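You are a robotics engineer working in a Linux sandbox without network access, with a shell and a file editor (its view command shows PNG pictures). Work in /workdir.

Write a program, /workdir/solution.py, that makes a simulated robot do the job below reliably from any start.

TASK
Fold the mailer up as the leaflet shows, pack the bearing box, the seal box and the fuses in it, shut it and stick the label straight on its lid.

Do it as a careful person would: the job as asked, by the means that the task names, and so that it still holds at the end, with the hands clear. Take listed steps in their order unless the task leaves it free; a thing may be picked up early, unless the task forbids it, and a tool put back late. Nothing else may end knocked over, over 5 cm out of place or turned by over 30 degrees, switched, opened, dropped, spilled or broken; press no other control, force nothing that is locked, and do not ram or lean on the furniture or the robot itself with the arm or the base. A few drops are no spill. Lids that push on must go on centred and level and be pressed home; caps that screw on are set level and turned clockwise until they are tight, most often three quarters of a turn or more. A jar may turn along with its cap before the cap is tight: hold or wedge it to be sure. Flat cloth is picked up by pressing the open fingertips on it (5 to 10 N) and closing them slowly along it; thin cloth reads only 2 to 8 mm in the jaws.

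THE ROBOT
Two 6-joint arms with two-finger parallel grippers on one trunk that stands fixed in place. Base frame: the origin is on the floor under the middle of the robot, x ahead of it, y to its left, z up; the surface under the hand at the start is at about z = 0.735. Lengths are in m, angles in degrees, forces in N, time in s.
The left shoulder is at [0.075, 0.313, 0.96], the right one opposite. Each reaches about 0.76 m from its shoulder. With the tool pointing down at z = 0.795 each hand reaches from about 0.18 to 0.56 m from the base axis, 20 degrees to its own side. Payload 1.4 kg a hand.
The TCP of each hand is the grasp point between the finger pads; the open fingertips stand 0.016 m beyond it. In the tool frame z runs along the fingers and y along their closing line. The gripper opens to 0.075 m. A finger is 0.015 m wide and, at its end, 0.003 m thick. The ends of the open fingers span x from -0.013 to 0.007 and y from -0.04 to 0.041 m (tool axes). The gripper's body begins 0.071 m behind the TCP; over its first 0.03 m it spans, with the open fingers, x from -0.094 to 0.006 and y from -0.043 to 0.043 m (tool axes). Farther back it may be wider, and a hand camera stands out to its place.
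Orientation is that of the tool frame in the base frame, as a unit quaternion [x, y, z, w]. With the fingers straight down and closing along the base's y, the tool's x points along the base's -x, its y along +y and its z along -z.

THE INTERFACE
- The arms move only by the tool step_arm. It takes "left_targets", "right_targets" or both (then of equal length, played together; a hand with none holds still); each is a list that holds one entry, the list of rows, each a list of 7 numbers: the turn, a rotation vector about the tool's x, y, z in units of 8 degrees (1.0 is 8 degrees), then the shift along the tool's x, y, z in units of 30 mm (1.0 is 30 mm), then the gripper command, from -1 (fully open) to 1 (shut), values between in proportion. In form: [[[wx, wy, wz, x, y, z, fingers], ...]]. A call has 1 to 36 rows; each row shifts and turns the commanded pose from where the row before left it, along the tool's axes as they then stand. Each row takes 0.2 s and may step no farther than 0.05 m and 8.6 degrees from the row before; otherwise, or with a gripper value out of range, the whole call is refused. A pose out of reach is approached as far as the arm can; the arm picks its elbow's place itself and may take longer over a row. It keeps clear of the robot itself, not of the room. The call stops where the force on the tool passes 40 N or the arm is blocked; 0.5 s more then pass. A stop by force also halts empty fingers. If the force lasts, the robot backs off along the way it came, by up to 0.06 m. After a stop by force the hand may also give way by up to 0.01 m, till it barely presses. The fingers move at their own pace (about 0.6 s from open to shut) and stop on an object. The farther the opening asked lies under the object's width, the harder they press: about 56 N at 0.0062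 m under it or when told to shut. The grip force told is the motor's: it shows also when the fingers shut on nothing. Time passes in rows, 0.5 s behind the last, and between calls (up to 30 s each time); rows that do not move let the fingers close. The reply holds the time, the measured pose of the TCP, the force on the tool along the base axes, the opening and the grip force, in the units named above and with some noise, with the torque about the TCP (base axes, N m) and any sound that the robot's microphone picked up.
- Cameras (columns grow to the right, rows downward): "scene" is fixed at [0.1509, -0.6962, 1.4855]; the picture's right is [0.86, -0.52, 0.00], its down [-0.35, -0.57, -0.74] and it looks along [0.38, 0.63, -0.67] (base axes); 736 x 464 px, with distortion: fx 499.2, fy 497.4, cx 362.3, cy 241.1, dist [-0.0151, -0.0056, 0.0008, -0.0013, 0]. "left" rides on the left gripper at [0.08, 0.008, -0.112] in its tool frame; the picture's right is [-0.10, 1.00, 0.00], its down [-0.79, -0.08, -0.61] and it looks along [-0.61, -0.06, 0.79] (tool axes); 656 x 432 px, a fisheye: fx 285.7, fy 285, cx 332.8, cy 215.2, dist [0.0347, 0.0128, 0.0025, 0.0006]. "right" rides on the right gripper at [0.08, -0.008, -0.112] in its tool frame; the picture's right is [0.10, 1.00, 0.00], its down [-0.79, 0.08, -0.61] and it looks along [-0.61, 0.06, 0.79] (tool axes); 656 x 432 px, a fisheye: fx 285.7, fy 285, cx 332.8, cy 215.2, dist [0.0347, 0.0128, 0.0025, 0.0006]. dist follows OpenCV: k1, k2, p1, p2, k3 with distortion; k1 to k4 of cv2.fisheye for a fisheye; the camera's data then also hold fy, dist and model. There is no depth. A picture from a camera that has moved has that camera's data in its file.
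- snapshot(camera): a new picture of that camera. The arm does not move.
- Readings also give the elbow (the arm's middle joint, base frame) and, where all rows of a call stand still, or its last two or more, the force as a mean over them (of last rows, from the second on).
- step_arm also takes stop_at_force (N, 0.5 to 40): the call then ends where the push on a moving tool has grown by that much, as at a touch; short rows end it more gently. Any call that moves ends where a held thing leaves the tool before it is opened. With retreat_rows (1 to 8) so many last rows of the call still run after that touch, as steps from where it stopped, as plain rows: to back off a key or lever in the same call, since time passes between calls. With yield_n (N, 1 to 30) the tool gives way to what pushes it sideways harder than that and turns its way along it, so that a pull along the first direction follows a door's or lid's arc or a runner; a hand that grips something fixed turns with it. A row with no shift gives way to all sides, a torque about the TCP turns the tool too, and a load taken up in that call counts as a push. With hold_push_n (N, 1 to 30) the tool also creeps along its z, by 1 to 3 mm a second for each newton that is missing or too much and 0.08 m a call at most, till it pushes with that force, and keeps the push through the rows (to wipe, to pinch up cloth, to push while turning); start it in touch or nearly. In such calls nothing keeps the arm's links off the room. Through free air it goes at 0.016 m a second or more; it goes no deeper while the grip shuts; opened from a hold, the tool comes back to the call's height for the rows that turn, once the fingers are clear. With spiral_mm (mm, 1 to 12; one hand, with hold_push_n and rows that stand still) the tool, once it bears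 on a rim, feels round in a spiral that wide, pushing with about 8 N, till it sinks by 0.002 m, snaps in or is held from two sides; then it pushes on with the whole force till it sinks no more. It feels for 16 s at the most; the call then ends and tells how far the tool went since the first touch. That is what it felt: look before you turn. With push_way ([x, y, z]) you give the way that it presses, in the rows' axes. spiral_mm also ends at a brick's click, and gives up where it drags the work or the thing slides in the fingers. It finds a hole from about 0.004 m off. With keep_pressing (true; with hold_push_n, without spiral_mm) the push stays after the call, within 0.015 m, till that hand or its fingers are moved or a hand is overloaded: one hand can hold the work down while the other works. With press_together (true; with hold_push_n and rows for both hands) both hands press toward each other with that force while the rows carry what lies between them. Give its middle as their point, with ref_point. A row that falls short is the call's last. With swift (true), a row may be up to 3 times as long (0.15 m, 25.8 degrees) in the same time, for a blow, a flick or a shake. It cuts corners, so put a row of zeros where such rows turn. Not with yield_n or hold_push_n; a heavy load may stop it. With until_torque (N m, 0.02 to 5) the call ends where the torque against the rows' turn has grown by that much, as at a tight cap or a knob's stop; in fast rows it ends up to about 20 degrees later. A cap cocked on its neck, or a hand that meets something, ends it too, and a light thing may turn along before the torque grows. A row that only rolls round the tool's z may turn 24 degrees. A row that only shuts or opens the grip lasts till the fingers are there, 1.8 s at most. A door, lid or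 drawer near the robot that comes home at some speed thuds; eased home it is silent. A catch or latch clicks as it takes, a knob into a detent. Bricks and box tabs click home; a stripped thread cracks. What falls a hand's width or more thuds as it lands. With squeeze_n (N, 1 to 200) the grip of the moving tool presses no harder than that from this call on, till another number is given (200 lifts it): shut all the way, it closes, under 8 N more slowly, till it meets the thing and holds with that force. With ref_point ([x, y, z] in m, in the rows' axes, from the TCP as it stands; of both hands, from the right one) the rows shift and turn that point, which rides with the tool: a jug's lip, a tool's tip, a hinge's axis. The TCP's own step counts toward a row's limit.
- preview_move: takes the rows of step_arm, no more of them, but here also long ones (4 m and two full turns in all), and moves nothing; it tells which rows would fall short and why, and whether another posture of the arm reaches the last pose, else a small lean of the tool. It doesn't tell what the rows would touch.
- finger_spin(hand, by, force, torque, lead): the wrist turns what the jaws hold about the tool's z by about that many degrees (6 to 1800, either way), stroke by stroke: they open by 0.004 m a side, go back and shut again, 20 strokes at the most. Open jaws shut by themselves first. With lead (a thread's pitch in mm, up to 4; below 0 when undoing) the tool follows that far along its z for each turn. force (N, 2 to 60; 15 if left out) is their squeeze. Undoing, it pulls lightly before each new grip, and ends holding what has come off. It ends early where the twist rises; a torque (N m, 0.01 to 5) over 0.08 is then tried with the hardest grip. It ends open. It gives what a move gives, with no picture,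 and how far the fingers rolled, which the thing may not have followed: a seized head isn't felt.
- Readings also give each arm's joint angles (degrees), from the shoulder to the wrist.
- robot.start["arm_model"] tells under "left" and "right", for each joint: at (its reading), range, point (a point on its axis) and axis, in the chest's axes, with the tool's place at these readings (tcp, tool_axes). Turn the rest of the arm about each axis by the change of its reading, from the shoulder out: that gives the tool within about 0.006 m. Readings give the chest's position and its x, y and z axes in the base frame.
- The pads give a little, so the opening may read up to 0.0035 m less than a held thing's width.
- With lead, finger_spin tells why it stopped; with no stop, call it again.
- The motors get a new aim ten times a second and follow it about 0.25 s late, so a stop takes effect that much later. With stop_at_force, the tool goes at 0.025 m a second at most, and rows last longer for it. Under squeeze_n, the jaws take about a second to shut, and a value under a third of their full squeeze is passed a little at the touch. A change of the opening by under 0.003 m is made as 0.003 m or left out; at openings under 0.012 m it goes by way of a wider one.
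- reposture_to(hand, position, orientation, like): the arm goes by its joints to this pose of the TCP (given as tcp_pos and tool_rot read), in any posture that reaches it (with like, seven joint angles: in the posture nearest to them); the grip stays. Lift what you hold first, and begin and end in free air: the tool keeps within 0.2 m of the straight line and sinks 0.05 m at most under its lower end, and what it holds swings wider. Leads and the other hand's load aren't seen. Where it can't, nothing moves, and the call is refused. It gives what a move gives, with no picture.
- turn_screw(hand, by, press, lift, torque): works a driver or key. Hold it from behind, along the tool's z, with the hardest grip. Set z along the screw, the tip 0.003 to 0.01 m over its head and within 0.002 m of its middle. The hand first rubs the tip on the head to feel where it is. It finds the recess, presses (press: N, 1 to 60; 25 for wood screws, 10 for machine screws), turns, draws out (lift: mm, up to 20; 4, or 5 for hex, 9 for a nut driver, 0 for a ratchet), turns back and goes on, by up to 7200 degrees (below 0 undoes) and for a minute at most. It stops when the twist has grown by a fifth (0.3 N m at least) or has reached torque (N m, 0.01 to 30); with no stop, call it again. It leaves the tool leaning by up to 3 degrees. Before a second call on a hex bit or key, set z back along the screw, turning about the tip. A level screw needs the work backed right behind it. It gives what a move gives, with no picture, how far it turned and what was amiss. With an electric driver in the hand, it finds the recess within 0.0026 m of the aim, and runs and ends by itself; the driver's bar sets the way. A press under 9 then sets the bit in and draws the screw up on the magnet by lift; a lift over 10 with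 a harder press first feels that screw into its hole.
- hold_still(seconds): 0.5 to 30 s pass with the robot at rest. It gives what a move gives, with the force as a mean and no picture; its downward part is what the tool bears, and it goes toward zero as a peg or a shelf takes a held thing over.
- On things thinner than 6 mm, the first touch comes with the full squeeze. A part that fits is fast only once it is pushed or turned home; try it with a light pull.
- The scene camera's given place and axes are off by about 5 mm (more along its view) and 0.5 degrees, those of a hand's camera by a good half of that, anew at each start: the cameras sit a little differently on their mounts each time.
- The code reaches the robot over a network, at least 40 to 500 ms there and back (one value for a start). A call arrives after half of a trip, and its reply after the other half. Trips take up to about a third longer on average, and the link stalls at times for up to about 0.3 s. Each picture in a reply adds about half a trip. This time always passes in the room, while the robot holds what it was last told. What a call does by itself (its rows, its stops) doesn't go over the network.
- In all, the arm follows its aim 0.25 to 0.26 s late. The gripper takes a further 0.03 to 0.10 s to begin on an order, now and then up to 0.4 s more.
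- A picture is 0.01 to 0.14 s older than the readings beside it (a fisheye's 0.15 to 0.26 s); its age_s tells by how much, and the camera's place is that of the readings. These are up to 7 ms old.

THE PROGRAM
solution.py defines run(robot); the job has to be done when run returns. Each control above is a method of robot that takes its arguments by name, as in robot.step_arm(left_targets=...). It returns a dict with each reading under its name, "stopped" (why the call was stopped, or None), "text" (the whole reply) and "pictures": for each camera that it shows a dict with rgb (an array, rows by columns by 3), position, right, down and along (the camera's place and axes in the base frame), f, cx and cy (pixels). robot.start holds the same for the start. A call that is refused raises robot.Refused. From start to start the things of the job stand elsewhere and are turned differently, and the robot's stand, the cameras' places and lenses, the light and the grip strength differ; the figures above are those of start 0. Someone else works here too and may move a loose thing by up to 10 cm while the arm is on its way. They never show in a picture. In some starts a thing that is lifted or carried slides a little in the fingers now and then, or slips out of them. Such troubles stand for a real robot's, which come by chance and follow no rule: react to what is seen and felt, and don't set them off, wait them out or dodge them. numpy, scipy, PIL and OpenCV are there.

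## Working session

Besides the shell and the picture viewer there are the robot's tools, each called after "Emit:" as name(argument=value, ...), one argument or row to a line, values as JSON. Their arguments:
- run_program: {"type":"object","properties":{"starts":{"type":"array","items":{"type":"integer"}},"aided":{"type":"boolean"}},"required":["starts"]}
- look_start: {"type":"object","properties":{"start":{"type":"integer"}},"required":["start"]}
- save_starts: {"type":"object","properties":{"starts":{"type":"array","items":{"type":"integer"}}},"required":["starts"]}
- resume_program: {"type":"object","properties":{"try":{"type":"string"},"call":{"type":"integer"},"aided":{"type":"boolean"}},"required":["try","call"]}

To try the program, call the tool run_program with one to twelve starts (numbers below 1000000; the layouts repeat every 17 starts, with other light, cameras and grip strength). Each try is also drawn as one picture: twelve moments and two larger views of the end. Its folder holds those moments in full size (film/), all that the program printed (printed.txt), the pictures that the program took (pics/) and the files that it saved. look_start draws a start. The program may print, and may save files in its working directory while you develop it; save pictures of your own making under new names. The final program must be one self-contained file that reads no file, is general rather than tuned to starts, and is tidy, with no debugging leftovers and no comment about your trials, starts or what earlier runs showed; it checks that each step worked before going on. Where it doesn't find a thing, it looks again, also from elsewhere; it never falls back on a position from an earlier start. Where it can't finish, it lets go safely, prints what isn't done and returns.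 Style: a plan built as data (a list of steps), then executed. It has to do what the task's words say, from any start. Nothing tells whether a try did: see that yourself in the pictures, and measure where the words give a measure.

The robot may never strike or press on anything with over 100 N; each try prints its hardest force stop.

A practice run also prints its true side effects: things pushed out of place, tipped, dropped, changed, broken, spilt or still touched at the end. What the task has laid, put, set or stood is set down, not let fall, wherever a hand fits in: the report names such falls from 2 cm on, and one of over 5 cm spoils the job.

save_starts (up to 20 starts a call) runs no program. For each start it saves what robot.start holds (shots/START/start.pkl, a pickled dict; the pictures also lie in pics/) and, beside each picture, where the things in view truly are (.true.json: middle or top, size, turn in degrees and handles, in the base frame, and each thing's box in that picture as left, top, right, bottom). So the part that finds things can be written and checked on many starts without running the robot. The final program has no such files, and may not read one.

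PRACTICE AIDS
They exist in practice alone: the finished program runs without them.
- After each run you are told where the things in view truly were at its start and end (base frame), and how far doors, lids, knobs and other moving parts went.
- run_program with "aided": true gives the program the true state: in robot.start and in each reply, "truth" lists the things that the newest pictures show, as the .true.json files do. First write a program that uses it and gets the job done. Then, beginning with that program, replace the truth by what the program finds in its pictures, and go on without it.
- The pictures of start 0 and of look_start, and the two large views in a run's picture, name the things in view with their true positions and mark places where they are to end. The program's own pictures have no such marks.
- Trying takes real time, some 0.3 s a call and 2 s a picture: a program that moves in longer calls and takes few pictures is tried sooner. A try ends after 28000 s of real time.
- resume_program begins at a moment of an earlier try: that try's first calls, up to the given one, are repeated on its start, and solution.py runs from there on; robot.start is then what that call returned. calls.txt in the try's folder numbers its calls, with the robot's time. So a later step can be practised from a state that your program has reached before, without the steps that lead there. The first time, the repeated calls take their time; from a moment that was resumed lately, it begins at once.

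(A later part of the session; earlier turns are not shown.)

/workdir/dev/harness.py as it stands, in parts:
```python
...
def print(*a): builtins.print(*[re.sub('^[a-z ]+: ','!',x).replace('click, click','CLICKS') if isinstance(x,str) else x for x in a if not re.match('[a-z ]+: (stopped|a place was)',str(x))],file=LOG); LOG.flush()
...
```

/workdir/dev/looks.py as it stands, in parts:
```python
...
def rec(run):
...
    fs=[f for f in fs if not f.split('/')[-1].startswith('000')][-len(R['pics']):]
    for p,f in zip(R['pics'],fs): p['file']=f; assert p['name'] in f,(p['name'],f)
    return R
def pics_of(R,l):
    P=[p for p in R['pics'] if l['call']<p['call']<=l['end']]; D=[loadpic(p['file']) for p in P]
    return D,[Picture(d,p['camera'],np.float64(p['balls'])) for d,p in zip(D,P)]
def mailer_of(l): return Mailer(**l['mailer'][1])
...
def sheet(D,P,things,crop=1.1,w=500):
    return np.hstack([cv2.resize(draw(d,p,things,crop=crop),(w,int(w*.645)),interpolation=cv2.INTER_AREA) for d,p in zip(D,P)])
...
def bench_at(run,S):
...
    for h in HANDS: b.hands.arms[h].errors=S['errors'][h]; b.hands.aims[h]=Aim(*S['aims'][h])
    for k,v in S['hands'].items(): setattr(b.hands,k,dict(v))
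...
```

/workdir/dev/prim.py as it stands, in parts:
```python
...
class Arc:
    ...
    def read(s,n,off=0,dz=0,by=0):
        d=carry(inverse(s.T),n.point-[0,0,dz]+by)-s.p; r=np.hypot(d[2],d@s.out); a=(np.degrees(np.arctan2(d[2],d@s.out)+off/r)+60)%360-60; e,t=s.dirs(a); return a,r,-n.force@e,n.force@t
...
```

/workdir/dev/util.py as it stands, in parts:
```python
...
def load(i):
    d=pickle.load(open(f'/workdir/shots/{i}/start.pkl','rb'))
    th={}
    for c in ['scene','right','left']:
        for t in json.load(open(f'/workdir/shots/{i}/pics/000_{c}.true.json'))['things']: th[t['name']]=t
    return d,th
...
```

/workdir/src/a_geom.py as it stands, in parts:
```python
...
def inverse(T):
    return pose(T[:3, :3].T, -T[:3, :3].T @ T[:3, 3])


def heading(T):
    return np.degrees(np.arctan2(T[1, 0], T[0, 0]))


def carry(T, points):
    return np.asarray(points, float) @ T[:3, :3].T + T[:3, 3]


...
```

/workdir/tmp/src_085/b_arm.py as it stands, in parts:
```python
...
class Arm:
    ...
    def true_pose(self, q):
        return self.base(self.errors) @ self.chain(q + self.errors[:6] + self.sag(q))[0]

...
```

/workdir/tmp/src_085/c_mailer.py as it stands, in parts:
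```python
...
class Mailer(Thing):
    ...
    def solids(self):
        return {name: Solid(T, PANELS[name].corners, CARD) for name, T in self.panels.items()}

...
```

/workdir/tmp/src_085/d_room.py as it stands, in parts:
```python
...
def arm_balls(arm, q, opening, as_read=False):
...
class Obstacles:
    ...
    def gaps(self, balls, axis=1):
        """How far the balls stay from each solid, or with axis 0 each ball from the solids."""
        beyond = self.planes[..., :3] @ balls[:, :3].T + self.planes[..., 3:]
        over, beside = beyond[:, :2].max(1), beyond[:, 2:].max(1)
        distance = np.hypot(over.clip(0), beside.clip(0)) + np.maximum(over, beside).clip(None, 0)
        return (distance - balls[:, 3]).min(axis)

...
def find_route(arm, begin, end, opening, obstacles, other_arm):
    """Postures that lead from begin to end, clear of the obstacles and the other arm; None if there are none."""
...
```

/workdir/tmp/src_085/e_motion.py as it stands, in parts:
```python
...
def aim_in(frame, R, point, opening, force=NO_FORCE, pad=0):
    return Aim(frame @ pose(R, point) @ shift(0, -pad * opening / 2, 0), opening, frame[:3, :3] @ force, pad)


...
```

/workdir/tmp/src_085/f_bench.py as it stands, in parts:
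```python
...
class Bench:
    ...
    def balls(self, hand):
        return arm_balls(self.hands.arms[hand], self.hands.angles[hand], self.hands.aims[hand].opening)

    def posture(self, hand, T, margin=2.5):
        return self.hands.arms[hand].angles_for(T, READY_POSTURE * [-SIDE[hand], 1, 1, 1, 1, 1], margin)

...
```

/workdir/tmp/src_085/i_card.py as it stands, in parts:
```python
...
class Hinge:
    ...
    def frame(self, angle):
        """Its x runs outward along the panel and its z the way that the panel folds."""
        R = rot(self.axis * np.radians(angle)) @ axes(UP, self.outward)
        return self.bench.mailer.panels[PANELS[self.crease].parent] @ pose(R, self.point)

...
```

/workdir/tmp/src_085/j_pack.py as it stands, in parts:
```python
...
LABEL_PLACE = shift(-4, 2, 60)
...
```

```bash
cd /workdir && sed -n 331,640p src/i_card.py
```

```text
    arrive(bench, hand, at(angle, 0, width + 8).drawn_back(32))
    bench.lead(hand, at(angle, 0, width + 8), at(angle, 0, width + 1))
    while angle < 135:
        goal = min(angle + np.clip(16 - 1.5 * lag(angle), 3, 16), 135)
        braced(bench, hand, [at(a, push) for a in (angle, *arc(angle, goal, 5))])
        angle, push = goal, np.clip(push + lag(goal) / 9, 1, 12)
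    for push in range(7, 26, 2):
        braced(bench, hand, [at(min(128 + 1.5 * push, 151), push)] * 2, share=0.3)
        if push > 13 and lag(150) < 0:
            break
    bench.hands.wait(5)
    braced(bench, hand, [at(140, 4), at(120, 2), at(100, 0), at(80, 0), at(75, 0).moved(40 * UP)], 8)
    bench.expect({"front wall": 89, "left front ear": -20, "right front ear": -20})
    lift_off(bench, "left")


def push_ear_round(bench, hand, ear, back):
    """Pushes an ear over with the shut fingers."""
    hinge, begin, top, rest = Hinge(bench, ear, 83 if "back" in ear else -83), bench.mailer.folds[ear], 156, 82

    def at(angle, share, radius=38):
        R = tool(hand, out=np.interp(angle, [30, 130], [35, 15]), back=back)
        aim = hinge.aim(R, angle, radius, CARD, push=1.7 * np.clip(share, 0, 1))
        return aim.moved(max(0, TABLE + CARD + tip_drop(R) - aim.pose[2, 3]) * UP)

    arrive(bench, hand, at(begin - 15, 0, 64).drawn_back(25))
    bench.lead(hand, at(begin - 15, 0, 64), at(begin - 15, 0), *[at(a, (a - begin) / 25) for a in (begin, *arc(begin, top, 11), top)])
    bench.lead(hand, *[at(a, (a - rest) / (top - rest)) for a in arc(top, rest - 22, 14)], at(rest - 22, 0).drawn_back(40), pace=7)
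    bench.expect({ear: rest})


def fold_right_back_ear(bench):
    hold_down(bench, "left", [15, 70, CARD], 12, out=25)
    push_ear_round(bench, "right", "right back ear", 0)
    lift_off(bench, "left")


def raise_back_wall(bench, top, lean, moment=0, press=3, ear=90):
    """Raises the back wall by its right ear and holds it. Gives the way by which to lower it again."""
    grip, begin = grip_on("right", "right back ear", [34, 89.85, 30], back=lean + 90 - top), bench.mailer.folds["back wall"]

    def at(angle, share, press=0):
        folds = {"back wall": angle, "right back ear": np.interp(angle, [0.6 * top, top], [90, ear])}
        aim = grip.on(bench.mailer.folded(folds))
        u, _, z = carry(inverse(bench.mailer.frame), aim.point) - crease_line("back wall")[0]
        return aim.pushing(bench.mailer.frame[:3, :3] @ [-z, 0, u] * share * moment / (u * u + z * z) - press * UP)

    take_hold(bench, grip, folds={"right back ear": 90})
    bench.lead("right", *[at(a, np.clip((a - begin) / 5, 0, 1), 2) for a in arc(begin, top, 3.9)], at(top, 1, press), pace=4)
    bench.expect({"back wall": top, "right back ear": ear})
    return [at(top, 1), at(0.75 * top - 2, 0.5), at(0.5 * top - 2, 0)]


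def lower_back_wall(bench, way):
    bench.lead("right", *way)
    bench.expect({"back wall": 0.45 * bench.mailer.folds["back wall"], "right back ear": 84})
    let_go(bench, "right")


def fold_back_wall(bench):
    """The left ear is folded with the wall half up. The base is held down whenever the lid's weight could topple it."""
    if bench.mailer.folds["left back ear"] < 68:
        hold_down(bench, "left", [5, 65, CARD], 16, out=25, back=10)
        way = raise_back_wall(bench, 58, 52, moment=115, press=4)
        lift_off(bench, "left")
        push_ear_round(bench, "left", "left back ear", 30)
        hold_down(bench, "left", [-8, 120, CARD], 10, out=25, back=15)
        lower_back_wall(bench, way)
    way = raise_back_wall(bench, 88, 54)
    bench.hands.wait(4)
    lower_back_wall(bench, way)
    lift_off(bench, "left")


def front_ear_grip(hand):
    return grip_on(hand, hand + " front ear", [-26.5, 89.85, 31.5])


def fold_front_ear(bench, hand):
    """The wrist cannot turn square to the straight ear, so the ear is bent a little as the jaws close."""
    grip, least, top = front_ear_grip(hand), 32, 157

    def at(angle, wall=89):
        place, turn = (grip.on(bench.mailer.folded({grip.panel: a, "front wall": wall})).pose for a in (angle, max(angle, least)))
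        return Aim(pose(turn[:3, :3], place[:3, 3]), 0)

    hold_down(bench, OTHER[hand], [-8, -SIDE[hand] * 120, CARD], 13, out=25, back=15)
    begin, wall = bench.mailer.folds[grip.panel], max(bench.mailer.folds["front wall"], 83)
    arrive(bench, hand, at(begin, wall).opened(50).drawn_back(45))
    close_on_card(bench, hand, at(begin, wall).opened(50), at(max(begin, least)).opened(30))
    bench.lead(hand, *map(at, arc(max(begin, least), top)), pace=7)
    bench.lead(hand, *map(at, arc(top, 88)), pace=7)
    bench.expect({grip.panel: 81, "front wall": 86})
    let_go(bench, hand, 20)
    if hand == "left":
        # If this ear stood out, the first side wall would lift it and jam on it.
        push_ear_round(bench, hand, grip.panel, 0)
    lift_off(bench, OTHER[hand])


def crease_side(bench, hand):
    """Tips the mailer onto its side panel, which bends the outer crease and no other."""
    grip = front_ear_grip(hand)
    take_hold(bench, grip, folds={grip.panel: 90, "front wall": 89})
    edge, held = bench.mailer.frame @ shift(0, SIDE[hand] * 93.3, 0), bench.hands.aims[hand].pose

    def tipped(angle):
        turn = shift(0, 0, min(angle / 5, 2)) @ pose(rot_x(-SIDE[hand] * angle))
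        return Aim(edge @ turn @ inverse(edge) @ held, 0, -UP * min(angle / 20, 1))

    bench.lead(hand, *map(tipped, arc(0, 42, 4.9)))
    bench.lead(hand, *map(tipped, arc(42, 0, 4.9)))
    bench.expect({hand + " outer wall": 16, grip.panel: 81, "front wall": 85})
    let_go(bench, hand, 20)


def beside_wall(bench, hand, v, z, out, opening=0, outward=0, up=0, pad=-1, wall=90):
    """An aim of the inner pad at a side wall, told as if that wall stood upright."""
    side = SIDE[hand]
    foot = shift(0, side * 93.3, 0)
    frame = bench.mailer.frame @ foot @ pose(rot_x(side * (wall - 90))) @ inverse(foot)
    return aim_in(frame, tool(hand, out=out, back=27), [-18, side * v, z], opening, [-0.25 * up, side * outward, up], side * pad)


def roll_side(bench, hand):
    """Lifts the side panel and rolls it over the ears. Astride the wall's top, the jaws break its outer crease first."""
    at, folds = partial(beside_wall, bench, hand), bench.mailer.folds
    if folds[hand + " outer wall"] < 30:
        arrive(bench, hand, at(228, 45, 35))
        bench.lead(hand, at(228, 30, 35), at(222, 10, 35))
        braced(bench, hand, [at(204, 10, 35), at(190, 44, 35, 0, -0.5, 1), at(160, 74, 35, 0, -1, 1), at(126, 86, 30, 0, -1.5, 0.5)], 6)
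        braced(bench, hand, [at(96, 85, 28, 0, -3), at(88, 84, 28, 0, -5), at(80, 80, 24, 20, -3.5, -3)])
        braced(bench, hand, [at(74, 73, 25, 50, -2, -4), at(74, 72, 40, 44, -1.5, -2)])
    else:
        wall = folds[hand + " outer wall"]
        arrive(bench, hand, at(106, 90, 12, 54, pad=1, wall=wall))
        bench.lead(hand, at(102, 46, 12, 54, pad=1, wall=wall))
        braced(bench, hand, [at(95, 46, 12, 54, pad=1, wall=wall), at(95, 48, 30, 50, -1, pad=1, wall=72), at(95, 50, 45, 46, -3, pad=1)])
    braced(bench, hand, [at(80, 67, 45, 22, -3, -2)] * 2)
    braced(bench, hand, [at(78, 60, 35, 26, -4, -15)] * 3)
    bench.hands.wait(2)
    braced(bench, hand, [at(78, 58, 25, 26, -2, -3), at(68, 48, 15, 30, -1, -3)])
    braced(bench, hand, [at(66, 38, 10, 32, 0, -4), at(67, 28, 8, 31, 0, -4), at(70, 18, 5, 27, 0, -4)])
    bench.expect(side_wall(hand))


def stroke_tabs_home(bench, hand):
    """Squeezes a side wall shut, and slides the lightly shut jaws down it till its tabs click into their slots."""
    def at(z, opening, down):
        return beside_wall(bench, hand, 90, z, 2, opening, down / 12, -down, 0)

    for squeeze in (7.5, 11, 6):
        bench.lead(hand, *[at(18, 0, 3)] * 3, *[at(18, 14, 3)] * 3, squeeze=200)
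        if not bench.hands.clicks:
            with suppress(Trouble):
                bench.lead(hand, at(30, 14, 0), *[at(30, 0, 0)] * 7, *[at(16, 0, 22)] * 5, squeeze=squeeze)
            bench.lead(hand, at(14, 0, 3), *[at(18, 14, 0)] * 3)
        if bench.hands.clicks:
            break
        bench.lead(hand, *[at(16, 28, 3)] * 2)
    bench.lead(hand, *[at(22, FULL_OPENING, 0)] * 3, at(22, FULL_OPENING, 0).drawn_back(30).moved(50 * UP), pace=10, squeeze=200)


def press_wall_top(bench, hand):
    """Bears on the top of a rolled side wall, drags it upright and presses it flat."""
    wall = hand + " outer wall"
    at, begin = partial(Hinge(bench, wall, -12).aim, tool(hand, 90, 10, 10), radius=63, behind=-3, opening=12), bench.mailer.folds[wall]
    arrive(bench, hand, at(begin).moved(30 * UP))
    begin = bench.mailer.folds[wall]
    bench.lead(hand, at(begin), *[at(angle, push=(angle - 45) / 15, inward=6) for angle in (begin, *arc(begin, 90))], pace=4)
    bench.lead(hand, *[at(90, radius=58, push=3, inward=27)] * 8, at(90, radius=60, push=2, inward=4))
    bench.lead(hand, *[at(angle, push=(angle - begin) / 20, inward=3) for angle in arc(90, begin, 10)], at(begin).moved(30 * UP))


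def push_front_wall_in(bench, hand):
    at = partial(Hinge(bench, "front wall", SIDE[hand] * 55).aim, tool(hand, out=20, back=20), 91, 46)
    bench.go(hand, at(30).moved(35 * UP))
    bench.lead(hand, at(26), *[at(10, push=2)] * 3, at(28), at(30).moved(35 * UP))


def is_locked(bench, side):
    return side in bench.locked


def lock_side(bench, hand):
    """Rolls a side wall over. One that has sprung back, or that stands without having clicked, is pressed on its top."""
    bench.hands.clicks, wall = 0, bench.mailer.folds[hand + " outer wall"]
    if wall > 78:
        press_wall_top(bench, hand)
    else:
        if hand == "left":
            raise_back_wall(bench, 91, 56, press=12, ear=78)
            push_front_wall_in(bench, hand)
        else:
            take_hold(bench, grip_on("left", "base", [5, 90, 34], back=42))
            bear_down(bench, "left", 10)
        if wall > 30:
            press_wall_top(bench, hand)
        roll_side(bench, hand)
        stroke_tabs_home(bench, hand)
        let_go(bench, OTHER[hand])
    if bench.hands.clicks:
        bench.locked.add(hand)


def bend_wing(bench, hand):
    grip, top, rest = grip_on(hand, hand + " lid wing", [56.5, 113, 130], yaw=90, out=45), 105, 56
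    take_hold(bench, grip, 50)
    for begin, end in ((bench.mailer.folds[grip.panel], top), (top, rest)):
        bench.lead(hand, *[grip.on(bench.mailer.folded({grip.panel: angle})) for angle in arc(begin, end)], pace=7)
    bench.expect({grip.panel: rest})
    let_go(bench, hand, 20)


def fold_wing(bench, hand):
    """A wing stays square only once it has been squeezed flat onto the lid."""
    wing, R = hand + " lid wing", tool(hand, 90, 55, -3)
    hinge = Hinge(bench, wing, 178)

    def at(angle, push=0, opening=58, radius=36):
        return hinge.aim(R, angle, radius, CARD, opening, push, pad=-np.sign(R[0, 1]))

    hold_front_wall(bench, OTHER[hand], 12)
    if bench.mailer.folds[wing] < 45:
        bend_wing(bench, hand)
    begin = bench.mailer.folds[wing]
    bench.go(hand, at(begin - 24).drawn_back(25))
    bench.lead(hand, at(begin - 24), *[at(a, 3.4 * min(1, (a - begin) / 40)) for a in np.linspace(begin, 135, 9)])
    bench.lead(hand, at(150, 2, 32), *[at(172, 0, 0)] * 10, squeeze=25)
    bench.lead(hand, at(150, 1, 32), at(125, 1, 50), at(90))
    bench.lead(hand, at(108, 0.6), at(85), pace=2)
    bench.lead(hand, at(70, 0, 66, 44), at(70, 0, 66, 44).drawn_back(30))
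    bench.expect({wing: 95})
    let_go(bench, OTHER[hand])


def fold_tuck_flap(bench):
    """The other hand tips the box back meanwhile, which spares the folding hand part of the turn."""
    grip, top, rest, tilt = grip_on("right", "tuck flap", [56.5, 40, 197], yaw=90, out=50), 104, 56, 24
    hold_front_wall(bench, "left", 4)
    take_hold(bench, grip, 50)
    mailer, held = bench.mailer.folded({"back wall": 90, "lid": 0}), bench.hands.aims["left"].pose

    def play(rows, pace):
        frames = [mailer.frame @ shift(58, 0, 0) @ pose(rot_y(tipped)) @ shift(-58, 0, 0) for _, tipped, _ in rows]
        bench.hands.move(
            pace,
            right=[grip.on(mailer.placed(frame).folded({"tuck flap": angle})).pushing(frame[:3, :3] @ [1.8, 0, -3] * share)
                   for frame, (angle, _, share) in zip(frames, rows)],
            left=[Aim(frame @ inverse(mailer.frame) @ held, 0, -1.8 * share * frame[:3, 0]) for frame, (_, _, share) in zip(frames, rows)])

    play([(a, np.interp(a, [40, top - 10], [0, tilt]), min(a / 10, 1)) for a in arc(mailer.folds["tuck flap"], top)], 5)
    play([(rest + share * (top - rest), share * tilt, share) for share in arc(1, 0, 0.15)], 6)
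    bench.expect({"tuck flap": 52})
    let_go(bench, "right")
    let_go(bench, "left")


# Lid and flap angles, lean and opening of the hand, pushes on flap and lid, and where the fingertip bears on the flap.
SHUTTING = ((6, 85, 22, 56, 2.8, 0, 42), (6, 105, 22, 48, 4.4, 0, 38), (14, 112, 22, 37, 5.5, 2, 37),
            (30, 114, 28, 36, 6, 3.5, 37), (46, 114, 40, 36, 6, 3.8, 35), (58, 114, 48, 36, 6.5, 3.8, 34),
            (66, 112, 48, 36, 6.5, 3.8, 31), (70, 108, 45, 36, 6.5, 4.3, 28), (73, 105, 38, 34, 6, 5, 23))


def tuck_lid_in(bench):
    """With one pad on the lid and the other on the flap, leads the flap in behind the front wall."""
    hand, extra = "right", np.zeros(3)

    def panels(lid, flap):
        mailer = OPEN_BOX.placed(shift(3, 0, 0)).folded({"back wall": 91, "lid": lid, "tuck flap": flap})
        return mailer.panels["lid"], mailer.panels["tuck flap"]

    def at(lid, flap, back, opening, on_flap, on_lid, radius, off=CARD / 2):
        (lid, flap), R = panels(lid, flap), tool(hand, 90, 10, back)
        return bench.aim(R, carry(flap, [224.2 + radius, 25, -off]), opening, on_flap * flap[:3, 2] + on_lid * lid[:3, 2], 1)

    hold_down(bench, "left", [64, 45, 0], 14, out=54)
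    ajar = bench.mailer.folds["lid"]
    begin = ajar, bench.mailer.folds["tuck flap"], np.interp(ajar, [14, 58], [22, 48]), 60, 0, 0, 44
    bench.go(hand, at(*begin, off=24))
    bench.lead(hand, at(*begin))
    for row in np.maximum(SHUTTING, [*begin[:3], 0, 0, 0, 0]):
        aim, R = at(*row), (bench.mailer.frame @ panels(*row[:2])[0])[:3, :3]
        braced(bench, hand, [aim.pushing(aim.force + R @ extra)], share=0.3)
        extra += 0.8 * (R.T @ (bench.hands.state(hand).force - aim.force) - extra) * [0.5, 0, 1]
        bench.expect({"lid": row[0], "tuck flap": row[1]})
    for angle, back, opening, push in ((75, 26, 34, 5), (76, 14, 34, 5), (78, 14, 58, 5), (92, 14, 58, 8)):
        lid = panels(angle, 90)[0]
        bench.lead(hand, bench.aim(tool(hand, 90, 10, back), carry(lid, [202, 25, -CARD / 2]), opening, push * lid[:3, 2], -1), pace=4)
    bench.expect({"lid": 91, "tuck flap": 89})
    lift_off(bench, hand, 70)
    lift_off(bench, "left", 0)


def press_lid(bench):
    R = tool("right", back=8)
    arrive(bench, "right", bench.aim(R, [-38, 0, 120], 50))
    bench.lead("right", bench.aim(R, [-40, 0, 90], 50, -2 * UP), *[bench.aim(R, [-40, 0, 61], 50, -5 * UP)] * 4, pace=4)
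    bench.lead("right", bench.aim(R, [-40, 0, 62], 50), bench.aim(R, [-40, 0, 110], 50), pace=8)
    bench.expect({"lid": 91, "tuck flap": 89})
```

```bash
cd /workdir && awk '/^-11/,/^#11/' runs/086_start31/log.txt | cut -c1-150; python - <<'E'
import pickle
R=pickle.load(open('runs/086_start31/rec.pkl','rb'))
last=None
for c,T in R['calls']:
    for t in T:
        if t['name']=='bearing box' and c>285 and c<330:
            s=([round(x,3) for x in t['centre']],t['yaw'],t['tilt'])
            if s!=last: print(c,s)
            last=s
E
grep -n -i "left the tool" runs/087_start100/calls.txt | head; head -c 600 runs/087_start100/calls.txt; grep -c . runs/087_start100/calls.txt; grep -l "left the tool" runs/0[6-8]*/log.txt | wc -l; for f in $(grep -l thud runs/0[6-8]*/log.txt); do echo $f $(awk '/^-[0-9]/{s=$1} /thud/{print s}' $f); done
```

```text
-11
    [294] l132,297,64 d0,0,-1 F0,0,1 w75.1 go
    [296] l146,296,15 d-1,0,-1 F0,0,0 w75.1 pick_up
    [297] l149,296,15 d1,0,-1 F-1,0,1 w54.7 pick_up
    [298] l130,297,48 d-7,0,-9 F-1,0,3 w54.7 pick_up
 >>[301] !thud
 >>[301] STOP r7 (left): the held thing left the tool
    [301] l34,172,191 d0,0,-0 F0,0,-0 w24.8 go

    [302] l-26,264,175 d-1,-1,0 F0,0,-1 w0.0 go
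    [313] l59,197,56 d1,-1,-0 F0,0,1 w74.5 go
  saw[314] bb:3,0,0,-0
    [315] l64,184,8 d1,0,2 F0,0,-1 w74.5 pick_up
    [316] l64,184,8 d1,-1,1 F0,0,0 w54.7 pick_up
    [317] l53,195,42 d-7,2,-7 F0,0,2 w54.7 pick_up
    [320] l-8,28,81 d-3,2,-7 F0,0,2 w54.7 go
    [321] l7,38,16 d-1,0,-0 F0,0,-0 w54.7 set_down
    [322] l7,37,17 d-1,0,0 F1,0,-0 w54.7 set_down
    [323] l-5,26,85 d-1,0,-4 F0,0,1 w61.5 set_down
    [324] l-26,265,173 d0,0,-2 F0,0,1 w32.6 go
#11[330] @393,-51,-0  bb@5,41,11,89 t0
286 ([0.534, 0.243, 0.753], 80.0, 0)
297 ([0.534, 0.244, 0.753], 80.0, 0)
298 ([0.516, 0.246, 0.786], 80.0, 2)
301 ([0.454, 0.135, 0.744], 112.0, 0)
317 ([0.443, 0.147, 0.778], 113.0, 2)
320 ([0.381, -0.021, 0.819], 179.0, 10)
321 ([0.396, -0.012, 0.754], 179.0, 10)
323 ([0.396, -0.011, 0.747], 179.0, 0)
1 2.5 s step_arm
2 3.3 s reposture_to
3 6.2 s step_arm
4 7.1 s reposture_to
5 7.2 s snapshot
6 7.9 s snapshot
7 8.6 s snapshot
8 15.1 s step_arm
9 16.3 s hold_still
10 16.4 s snapshot
11 19.9 s step_arm
12 21.0 s hold_still
13 21.1 s snapshot
14 24.4 s step_arm
15 25.5 s hold_still
16 25.7 s snapshot
17 29.1 s step_arm
18 30.2 s hold_still
19 30.4 s snapshot
20 35.6 s step_arm
21 36.8 s hold_still
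22 36.9 s snapshot
23 40.4 s step_arm
24 41.5 s hold_still
25 41.7 s snapshot
26 44.9 s step_arm
27 46.1 s hold_still
28 46.2 s snapshot
29 50.5 s step_arm
30 51.6 s hold_still
31 51.7 s snapshot
32 610
14
runs/086_start31/log.txt -11
```

```bash
cd /workdir && awk '/^-19/,/^#19/' runs/085_start1/log.txt | cut -c1-150; python - <<'E'
import pickle
R=pickle.load(open('runs/085_start1/rec.pkl','rb'))
last=None
for c,T in R['calls']:
    for t in T:
        if t['name']=='label':
            s=([round(x,3) for x in t['centre']],t['yaw'],t['tilt'])
            if s!=last: print(c,s)
            last=s
E
for d in runs/08[2-6]*; do echo $d $(grep '^#19' $d/log.txt | sed 's/.* l@/l@/') $(grep -c "has moved" $d/log.txt); done; cat dev/looks.py dev/mont.py
```

```text
-19
    [502] l4,63,84 d3,3,-2 F-1,0,-0 w0.0 go
    [504] r0,-59,87 d-1,1,1 F0,0,1 w0.0 go
    [506] l5,62,60 d8,4,-1 F-3,-2,-8 w0.0 r0,-60,59 d-13,1,-1 F4,0,-6 w0.0 slide_mailer
    [507] l1,57,61 d4,-1,-0 F-3,-2,-6 w0.0 r15,-63,60 d1,-2,-1 F4,1,-6 w0.0 slide_mailer M6,-2,7
    [508] l0,57,60 d4,-1,-0 F-4,-2,-5 w0.0 r15,-63,60 d2,-2,-1 F4,1,-7 w0.0 slide_mailer M6,-2,7
    [509] l4,63,87 d3,3,-3 F0,0,-0 w0.0 r0,-60,89 d-1,0,-2 F0,0,-0 w0.0 slide_mailer
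    [510] l26,270,172 d5,4,-3 F-1,-1,-1 w0.0 go
    [511] r-72,-255,175 d-1,2,-0 F0,-1,1 w0.0 go
    [515] r-176,-424,101 d0,1,4 F0,0,1 w29.9 go
  saw[516] l:5,-1,0,-0
    [517] r-158,-410,78 d2,3,1 F-1,-1,1 w29.9 peel_label
    [518] r-144,-402,156 d2,5,1 F-1,-2,1 w0.2 peel_label
    [519] r-17,7,145 d-1,5,-0 F-3,-2,3 w0.2 go M-8,24,3
    [523] r-29,7,72 d1,5,2 F-3,-2,3 w0.2 lay_label
    [524] l15,3,81 d6,1,0 F-1,-2,-2 w0.0 go
    [525] l16,3,62 d7,1,1 F-1,-2,-14 w0.0 hold_down
    [527] r-75,4,111 d-1,2,1 F-2,-1,3 w24.8 lay_label
    [528] l13,5,98 d4,3,-3 F0,-2,-2 w0.0 lift_off
    [529] r-83,-251,174 d-1,2,-1 F0,0,1 w0.0 go
    [530] l38,269,172 d5,5,-3 F-1,-1,-1 w0.0 go
#19[533] @393,-42,12  l@0,-15,58,-1 t2
0 ([0.333, -0.483, 0.81], -59.0, 0)
518 ([0.342, -0.479, 0.866], -59.0, 45)
519 ([0.407, -0.072, 0.857], -82.0, 45)
523 ([0.395, -0.059, 0.803], -79.0, 2)
525 ([0.395, -0.059, 0.803], -79.0, 0)
526 ([0.391, -0.06, 0.794], -79.0, 1)
528 ([0.391, -0.06, 0.794], -79.0, 2)
538 ([0.396, -0.066, 0.794], -82.0, 2)
539 ([0.4, -0.073, 0.794], -87.0, 2)
549 ([0.399, -0.073, 0.794], -87.0, 2)
runs/082_start10 0
runs/082_start16 l@9,-23,58,-1 t2 0
runs/082_start2 0
runs/082_start5 l@4,-24,58,-1 t2 0
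runs/083_start2 0
runs/084_start10 0
runs/084_start2 4
runs/084_start3 l@4,-24,58,0 t2 0
runs/084_start4 l@9,-28,59,1 t2 0
runs/085_start1 l@0,-15,58,-1 t2 0
runs/085_start10 l@0,0,58,-1 t2 0
runs/085_start11 l@-4,1,58,0 t2 0
runs/085_start12 l@3,-5,59,0 t2 0
runs/085_start6 l@-1,-1,58,-1 t2 0
runs/085_start9 l@6,2,58,0 t2 0
runs/086_start19 l@3,-5,59,-1 t2 0
runs/086_start24 l@4,0,58,-1 t2 0
runs/086_start25 l@7,-4,59,-1 t2 0
runs/086_start30 l@-2,-6,58,0 t2 0
runs/086_start31 l@-2,-3,58,0 t2 0
runs/086_start32 l@2,2,59,-1 t2 0
# offline replay of recorded looks
exec(open('/workdir/dev/env.py').read())
def short(n): return ''.join(w[0] for w in n.split())
def rec(run):
    d=sorted(glob.glob(f'/workdir/runs/{run}*'))[0]; R=pickle.load(open(d+'/rec.pkl','rb')); fs=sorted(glob.glob(d+'/pics/*.png'),key=lambda f:int(f.split('/')[-1].split('_')[0]))
    fs=[f for f in fs if not f.split('/')[-1].startswith('000')][-len(R['pics']):]
    for p,f in zip(R['pics'],fs): p['file']=f; assert p['name'] in f,(p['name'],f)
    return R
def pics_of(R,l):
    P=[p for p in R['pics'] if l['call']<p['call']<=l['end']]; D=[loadpic(p['file']) for p in P]
    return D,[Picture(d,p['camera'],np.float64(p['balls'])) for d,p in zip(D,P)]
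def mailer_of(l): return Mailer(**l['mailer'][1])
def true_mailer(l):
    m=mailer_of(l); t=l['truth']
    if 'mailer' in t: m=m.placed(pose(rot_z(t['mailer']['yaw']+90),[*1000*np.array(t['mailer']['centre'][:2]),TABLE]))
    return m.folded({k[7:]:v['now'] for k,v in t.items() if k[7:] in CREASES})
def sheet(D,P,things,crop=1.1,w=500):
    return np.hstack([cv2.resize(draw(d,p,things,crop=crop),(w,int(w*.645)),interpolation=cv2.INTER_AREA) for d,p in zip(D,P)])
if __name__=='__main__' and len(sys.argv)>2:
    R=rec(sys.argv[1]); rows=[]
    for c in sys.argv[2:]:
        l=[l for l in R['looks'] if l['end']==int(c)][0]; D,P=pics_of(R,l); r=sheet(D[:3],P[:3],[true_mailer(l)]); rows.append(np.pad(r,((0,0),(0,1500-r.shape[1]),(0,0))))
    cv2.imwrite('/workdir/tmp/m.png',np.vstack(rows))
def bench_at(run,S):
    b=Bench(Fake(int(sorted(glob.glob(f'/workdir/runs/{run}*'))[0].split('start')[-1])%17)); mk=lambda p:globals()[p[0]](**p[1])
    for h in HANDS: b.hands.arms[h].errors=S['errors'][h]; b.hands.aims[h]=Aim(*S['aims'][h])
    for k,v in S['hands'].items(): setattr(b.hands,k,dict(v))
    b.mailer=mk(S['mailer']); b.pieces={n:mk(p) for n,p in S['pieces'].items()}; vars(b).update(S["rest"],unseen={}); return b
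def look_at(R,c): return [l for l in R['looks'] if l['end']==c][0]
import sys,cv2,numpy as np,glob
def mont(files,cols,w,out='/workdir/tmp/m.png'):
    ims=[]
    for f in files:
        im=cv2.imread(f) if isinstance(f,str) else f
        im=cv2.resize(im,(w,int(w*0.645)),interpolation=cv2.INTER_AREA if w<im.shape[1] else cv2.INTER_CUBIC)
        im=(255*(im/255.)**0.75).astype(np.uint8)
        if isinstance(f,str): cv2.putText(im,f.split('/')[-1][:-4],(3,14),0,0.5,(0,255,255),1)
        ims.append(im)
    while len(ims)%cols: ims.append(np.zeros_like(ims[0]))
    cv2.imwrite(out,np.vstack([np.hstack(ims[i:i+cols]) for i in range(0,len(ims),cols)]))
if __name__=='__main__':
    mont(sys.argv[3:],int(sys.argv[1]),int(sys.argv[2]))
```

```bash
cd /workdir && cat dev/env.py | cut -c1-220; cat > tmp/q1.py <<'E'
import sys; sys.argv=sys.argv[:1]
exec(open('/workdir/dev/looks.py').read())
R=rec('085_start1/'[:-1]+'') if 0 else None
import glob as G
_g=G.glob
glob.glob=lambda p:[x for x in _g(p) if not re.search(r'start1\d',x)]
R=rec('085_start1')
last=None
for c,T in R['calls']:
    for t in T:
        if t['name'] in('mailer lid',) and c>495:
            s=([round(x,3) for x in t['centre']],t.get('yaw'))
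            if s!=last: print(c,s)
            last=s
L=[l for l in R['looks'] if l['end']>495]
for l in L: print(l['name'],l['call'],l['end'],l['mailer'][1]['frame'][:2,3],round(heading(l['mailer'][1]['frame']),1))
print(R['states'][19]['rest']['off'][:3,3],heading(R['states'][19]['rest']['off']))
rows=[]
for c in (514,522):
    i=[k for k,l in enumerate(R['looks']) if l['end']==c][0]; l=R['looks'][i]; D,P=pics_of(R,l); rows.append(sheet(D[:3],P[:3],[mailer_of(R['looks'][i+1])],w=400,crop=1.4))
cv2.imwrite('/workdir/tmp/m.png',np.vstack(rows))
E
export OMP_NUM_THREADS=1 OPENBLAS_NUM_THREADS=1; python tmp/q1.py;  awk '/^-20/,/^#20/' runs/085_start1/log.txt | cut -c1-150
```

```text
import sys,pickle,glob,json
sys.path.insert(0,'/workdir/dev')
from util import load,loadpic,runpics
for f in sorted(glob.glob('/workdir/src/*.py')): exec(compile(open(f).read(),f,'exec'))
np.set_printoptions(precision=2,suppress=True,linewidth=180)
def truth(r): return {t['name']:t for t in r.get('truth',[])}
def readpose(l,h): return pose(Rotation.from_quat(l[h+'_tool_rot']).as_matrix(),1000*np.array(l[h+'_tcp_pos']))@TIP
from mont import mont
def draw(data,p,things,camera=None,crop=0):
    im=cv2.resize(data['rgb'][:,:,::-1],None,fx=2,fy=2,interpolation=cv2.INTER_CUBIC); camera=p.camera if camera is None else camera
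    im[cv2.resize(p.clear,None,fx=2,fy=2)<0.5]//=2; allp=[]
    for t in things:
        e=visible_edges(t,camera[:3,3]); px=p.project(e.points,camera)*2+0.5; allp.append(px)
        for q,o in zip(px,e.outline): cv2.circle(im,tuple(np.int32(q.clip(-999,9999)*16)),20,(0,0,255) if o else (255,80,0),-1,cv2.LINE_AA,4)
    if crop:
        px=np.vstack(allp).clip(0,im.shape[1::-1]); c=(px.min(0)+px.max(0))/2; w=max(np.ptp(px[:,0]),np.ptp(px[:,1])/.645)*crop+20; im=cv2.getRectSubPix(im,(int(w),int(w*.645)),tuple(c))
    return im
LEAF=[(720,-125,-5),(655,-146,-13),(623,-61,16),(654,13,-4),(708,7,6),(780,7,0),(790,-157,1),(653,29,-18),(646,-99,1),(680,-147,2),(843,-45,-12),(763,-149,2),(694,-107,-12),(685,-88,6),(684,16,9),(655,-176,8),(740,-43,-1
class Fake:
    Refused=Exception
    def __init__(s,i): s.start,s.th=load(i)
def layout(i):
    """a bench with the true layout"""
    b=Bench(Fake(i)); th=b.robot.th; c=lambda n:1000*np.array(th[n]['centre'][:2]); P=lambda n,z,a=0:pose(rot_z(th[n]['yaw']+a),[*c(n),z])
    b.mailer=Mailer(P('mailer',TABLE,90)); b.unseen={}; b.table_edge={5:275,6:275,11:275,10:330}.get(i,LEAF[i][0]-500)
    for n in ITEMS: b.pieces[n]=Piece(P(n,TABLE+9),n)
    d=c('fuses')-c('seal box'); b.pieces['board']=Piece(pose(rot_z(np.degrees(np.arctan2(d[1],d[0]))+90),[*c('seal box'),TABLE]),'board')
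    b.pieces['label']=Piece(P('label',810,90),'label'); b.pieces['feeder']=Piece(P('label',TABLE,90)@shift(43,0,0),'feeder')
    b.pieces['leaflet']=Leaflet(pose(rot_z(LEAF[i][2]),[*LEAF[i][:2],TABLE]),'leaflet')
    b.label_lean=label_lean(b); return b
496 ([0.392, -0.065, 0.792], None)
507 ([0.399, -0.068, 0.792], None)
519 ([0.389, -0.045, 0.792], None)
525 ([0.388, -0.045, 0.792], None)
538 ([0.394, -0.051, 0.792], None)
539 ([0.398, -0.058, 0.792], None)
550 ([0.398, -0.059, 0.792], None)
inspect 497 501 [395.18 -62.09] 2.2
glance 502 503 [397.24 -63.07] 2.0
glance 504 505 [396.73 -60.44] 1.9
inspect 509 514 [400. -65.] 10.0
see_closely 515 516 [403.55 -64.95] 9.3
glance 519 522 [403.55 -64.95] 9.3
inspect 528 533 [395.6  -51.13] 12.5
glance 534 535 [392.52 -41.8 ] 12.0
glance 536 537 [391.98 -41.18] 12.1
inspect 541 546 [400. -50.] -0.0
glance 547 548 [403.48 -55.81] 4.1
inspect 552 556 [400.97 -54.27] 4.2
[ 3.14 -1.29  0.  ] 0.5527531263852558
-20
    [534] l4,63,83 d4,3,-2 F-1,0,-0 w0.0 go
    [536] r1,-57,85 d0,3,-0 F0,0,0 w0.0 go
    [538] l17,57,59 d-4,7,-0 F3,-3,-9 w0.0 r1,-65,60 d6,2,1 F-2,-2,-5 w0.0 slide_mailer M4,-7,-3
    [539] l31,45,60 d11,-4,0 F2,-3,-7 w0.0 r-3,-72,60 d2,-4,-0 F-2,-2,-6 w0.0 slide_mailer M7,-16,-8
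    [540] l31,45,61 d10,-5,1 F1,-3,-8 w0.0 r-3,-71,60 d2,-3,0 F-2,-1,-6 w0.0 slide_mailer M7,-16,-8
    [541] l4,64,87 d4,4,-3 F0,-1,-2 w0.0 r-1,-60,89 d-1,0,-0 F0,0,-0 w0.0 slide_mailer M1,-6,5
    [542] l-22,271,171 d3,6,-4 F0,-1,-1 w0.0 go M1,-6,5
    [543] r-27,-262,173 d-2,3,-2 F0,-1,2 w0.0 go M1,-6,5
    [547] r-12,6,79 d0,4,-1 F0,0,-1 w26.0 go
    [552] r30,1,77 d-2,1,-3 F0,0,-2 w26.0 smooth_label
    [553] r-42,-262,174 d3,0,-1 F0,0,1 w0.0 go
#20[556] @403,-56,4 l=91  l@1,-14,58,-1 t2
```

View /workdir/tmp/m.png

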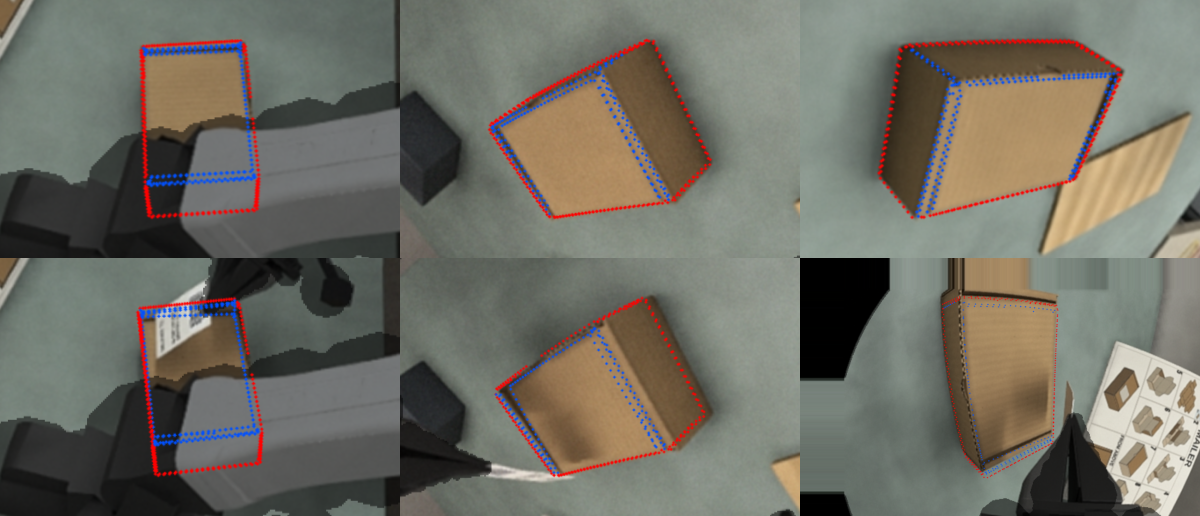

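```bash
cd /workdir && cat > dev/jumps.py <<'E'
# things that moved during free-air calls
import pickle,glob,re,sys,numpy as np
for d in sorted(glob.glob('/workdir/runs/'+sys.argv[1]+'*')):
    try: R=pickle.load(open(d+'/rec.pkl','rb')); log=open(d+'/log.txt').read()
    except Exception: continue
    what={}; step=None
    for l in log.split('\n'):
        if re.match(r'-\d+$',l): step=l[1:]
        m=re.match(r'    \[(\d+)\].*? ([a-z_]{2,})( M.*| [a-z]+=.*)?$',l)
        if m: what[int(m[1])]=(step,m[2])
    last={}; o=[]
    for c,T in R['calls']:
        for t in T:
            n=t['name']
            if n not in('mailer','bearing box','seal box','fuses','label feeder','spares board','mailer leaflet','label','mailer lid'): continue
            p=1000*np.array(t['centre'])
            if n in last:
                c0,p0,y0=last[n]; acts={what[k][1] for k in range(c0+1,c+1) if k in what}
                if np.linalg.norm(p-p0)>8 and acts<={'go'} and abs(p[2]-p0[2])<10 and p0[2]<(815 if n=='label' else 770 if n in('bearing box','seal box','fuses') else 999) and (n!='mailer lid' or t['now']>85): o.append(f"{n}[{c0}-{c}] s{what.get(c,'?')[0]} {np.round(p-p0)[:2]} {t.get('yaw',0)-y0:.0f}")
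            last[n]=(c,p,t.get('yaw',0))
    if o: print(d.split('/')[-1],'; '.join(o)[:260])
E
python dev/jumps.py '0[5-8]'
```

```text
078_start10 mailer[67-68] s? [ -17. -106.] 9; mailer[68-69] s? [-58. -69.] 19; mailer[205-206] s? [25. 86.] -5
078_start15 mailer[67-68] s? [ 5. 35.] -30
078_start7 mailer[67-68] s? [-18.   3.] -19; fuses[465-466] s13 [ 37. -45.] 1
082_start10 mailer[67-68] s? [ -43. -100.] 5
082_start16 mailer[68-69] s? [  0. -83.] -10; fuses[437-438] s12 [10. 28.] 0; label[616-617] s? [-3.  0.] 0
082_start2 mailer[67-68] s? [64. -3.] -22; mailer[110-111] s? [-38.  16.] 16
082_start5 label[525-526] s? [-4.  0.] -1
083_start2 mailer[112-113] s? [-39.  16.] 16
084_start10 mailer[67-68] s? [ -43. -100.] 5
084_start2 mailer[67-68] s? [63. -2.] -21; mailer[110-111] s? [-39.  16.] 15
084_start3 fuses[412-413] s12 [48.  9.] 0
084_start4 mailer[67-68] s? [ -8. -56.] -22; label[520-521] s? [-3. -1.] 0
085_start1 mailer[518-519] s19 [-10.  23.] 3; mailer lid[518-519] s19 [-10.  23.] 0; label[525-526] s? [-4. -1.] 0
085_start10 mailer[67-68] s? [-37. -93.] 5; label[637-638] s? [-3. -1.] 0
085_start11 mailer[68-69] s? [-71.  10.] -14; label[547-548] s? [-2.  0.] 0
085_start6 mailer[67-68] s? [-60.  49.] 10; label[549-550] s? [-3. -1.] 0
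085_start9 mailer[67-68] s? [20. 60.] 19; label[529-530] s? [-3.  0.] 0
086_start19 mailer[67-68] s? [66. -3.] -23; mailer[126-127] s? [-43.  15.] 16; mailer[602-603] s19 [-16.  43.] 4; mailer lid[602-603] s19 [-17.  43.] 0
086_start30 mailer[485-486] s19 [-5. 12.] 1; mailer lid[485-486] s19 [-4. 11.] 0; label[492-493] s? [-3. -1.] 0
086_start31 label[500-501] s? [-3. -1.] 0
086_start32 mailer[67-68] s? [ 8. 21.] -27
```

```bash
cd /workdir && grep -B3 -A1 '\[438\]' runs/082_start16/log.txt | cut -c1-110; echo; grep -B3 -A1 '\[413\]' runs/084_start3/log.txt | cut -c1-110; echo; grep -B3 -A2 '\[466\]' runs/078_start7/log.txt | cut -c1-110; echo; awk '/^-19/,/^#19/' runs/086_start19/log.txt | grep -A9 '\[602\]' | cut -c1-110; sed -n '601,604p' runs/086_start19/calls.txt; grep -B2 -A1 '\[486\]' runs/086_start30/log.txt | cut -c1-110; sed -n '485,486p' runs/086_start30/calls.txt
cat > tmp/q2.py <<'E'
import sys; sys.argv=sys.argv[:1]
exec(open('/workdir/dev/looks.py').read())
for run,c in (('086_start19',603),('086_start30',486),('086_start31',0)):
    R=pickle.load(open(f'/workdir/runs/{run}/rec.pkl','rb'))
    l=[l for l in R['looks'] if l['name']=='see_closely'][-1]; b=bench_at(run,l)
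    a=aim_in(b.pieces['label'].frame,b.label_lean,[-14,0,80],0); g=aim_in(b.mailer.frame@LABEL_PLACE,b.label_lean,[-12,0,85],0)
    arm=b.hands.arms['right']; q0=b.posture('right',a.pose)[0]; q1=b.posture('right',g.pose)[0]
    ob=Obstacles(b.solids()); route=find_route(arm,q0,q1,0,ob,b.balls('left')); print(run,len(route),np.degrees(q0),np.degrees(q1))
    om=Obstacles(b.mailer.solids())
    for A,B in zip([q0]+route,route):
        for t in np.linspace(0,1,6):
            q=A+t*(B-A); T=arm.true_pose(q); M=inverse(b.mailer.frame)
            print('  ',np.round(carry(M,T[:3,3])),np.round(carry(M@T,[0,0,70])),round(om.gaps(arm_balls(arm,q,0)).min()))
E
export OMP_NUM_THREADS=1 OPENBLAS_NUM_THREADS=1; python tmp/q2.py
```

```text
#11[434] @400,-48,0  bb@2,41,11,-1 t0
-12
  saw[437] sb:-3,-2,0,0
    [438] l-4,422,59 d0,-2,-4 F-2,1,3 w75.1 go
  saw[439] sb:0,-3,0,1

  insp[406] llw=9(-1)
#11[409] @400,-36,-1  bb@0,38,11,-90 t0
-12
    [413] l-41,351,63 d3,-1,-0 F0,1,-1 w75.0 go llw=9(-1)
    [415] l-43,369,17 d1,-3,0 F1,2,-3 w75.0 pick_up llw=9(-1)

  insp[459] riw=92(99)
#12[462] @397,-47,-1  sb@20,-23,16,0 t0
-13
    [466] l-15,457,61 d-3,5,-6 F-3,-1,7 w74.9 go riw=92(99)
  saw[467] FAIL
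!the fuses has moved

    [602] r-209,-384,155 d1,-1,0 F0,0,-0 w0.1 peel_label
    [603] r-16,1,142 d0,-1,-3 F-2,-1,1 w0.1 go M-9,47,4
  glance[606]
    [610] r-18,1,138 d-2,-1,-7 F-1,-1,1 w0.1 go
    [614] r-25,0,72 d5,-2,2 F1,1,-2 w0.1 lay_label
    [615] l7,2,83 d-2,0,2 F0,1,-0 w0.0 go
    [616] l7,2,60 d-2,0,-1 F0,1,-12 w0.0 hold_down
    [618] r-74,0,107 d0,-2,-3 F1,1,-1 w22.4 lay_label
    [619] l3,4,101 d-6,2,-0 F0,1,0 w0.0 lift_off
    [620] r-94,-252,173 d-2,-2,-2 F0,0,1 w0.0 go
601 1423.3 s step_arm
602 1431.5 s step_arm
603 1436.4 s step_arm
604 1436.5 s snapshot
    [484] r-176,-397,77 d1,1,-0 F-1,0,1 w29.9 peel_label
    [485] r-164,-395,155 d0,-1,-0 F0,0,-1 w0.4 peel_label
    [486] r-14,0,146 d2,-2,1 F2,1,-2 w0.4 go M-2,11,0
    [490] r-29,2,72 d1,0,2 F2,1,-2 w0.4 lay_label
485 1184.5 s step_arm
486 1189.1 s step_arm
086_start19 1 [-62.96  33.31  97.68  72.49  46.09 -20.52] [ 28.54   4.3  148.21 -27.12  89.97 102.72]
   [-207. -381.  155.] [-164. -347.  112.] 224
   [-147. -329.  119.] [-117. -297.   65.] 220
   [ -90. -267.   94.] [ -65. -244.   33.] 172
   [ -40. -191.   86.] [ -10. -176.   25.] 96
   [-10. -98. 103.] [ 31. -86.  47.] 43
   [-16.   2. 145.] [ 36.  20. 102.] 88
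086_start30 1 [-57.91  34.94  94.01  69.39  38.61  -3.4 ] [ 25.93   6.37 147.34 -22.6   85.54 104.94]
   [-161. -393.  155.] [-116. -361.  112.] 219
   [-104. -329.  124.] [ -70. -298.   71.] 216
   [ -56. -257.  103.] [ -26. -234.   44.] 162
   [ -19. -176.   97.] [  14. -160.   38.] 87
   [ -3. -87. 110.] [ 39. -73.  57.] 50
   [-16.   2. 145.] [ 36.  20. 102.] 87
086_start31 1 [-57.62  19.02 117.95  36.06  39.69  22.61] [ 32.     6.11 146.83 -24.01  92.36 106.15]
   [-134. -408.  155.] [ -81. -391.  112.] 230
   [ -77. -342.  131.] [ -32. -324.   80.] 213
   [ -32. -267.  117.] [   8. -251.   62.] 163
   [  -3. -182.  113.] [  38. -168.   58.] 99
   [  4. -90. 122.] [ 50. -76.  72.] 63
   [-16.   2. 145.] [ 36.  20. 102.] 87
```

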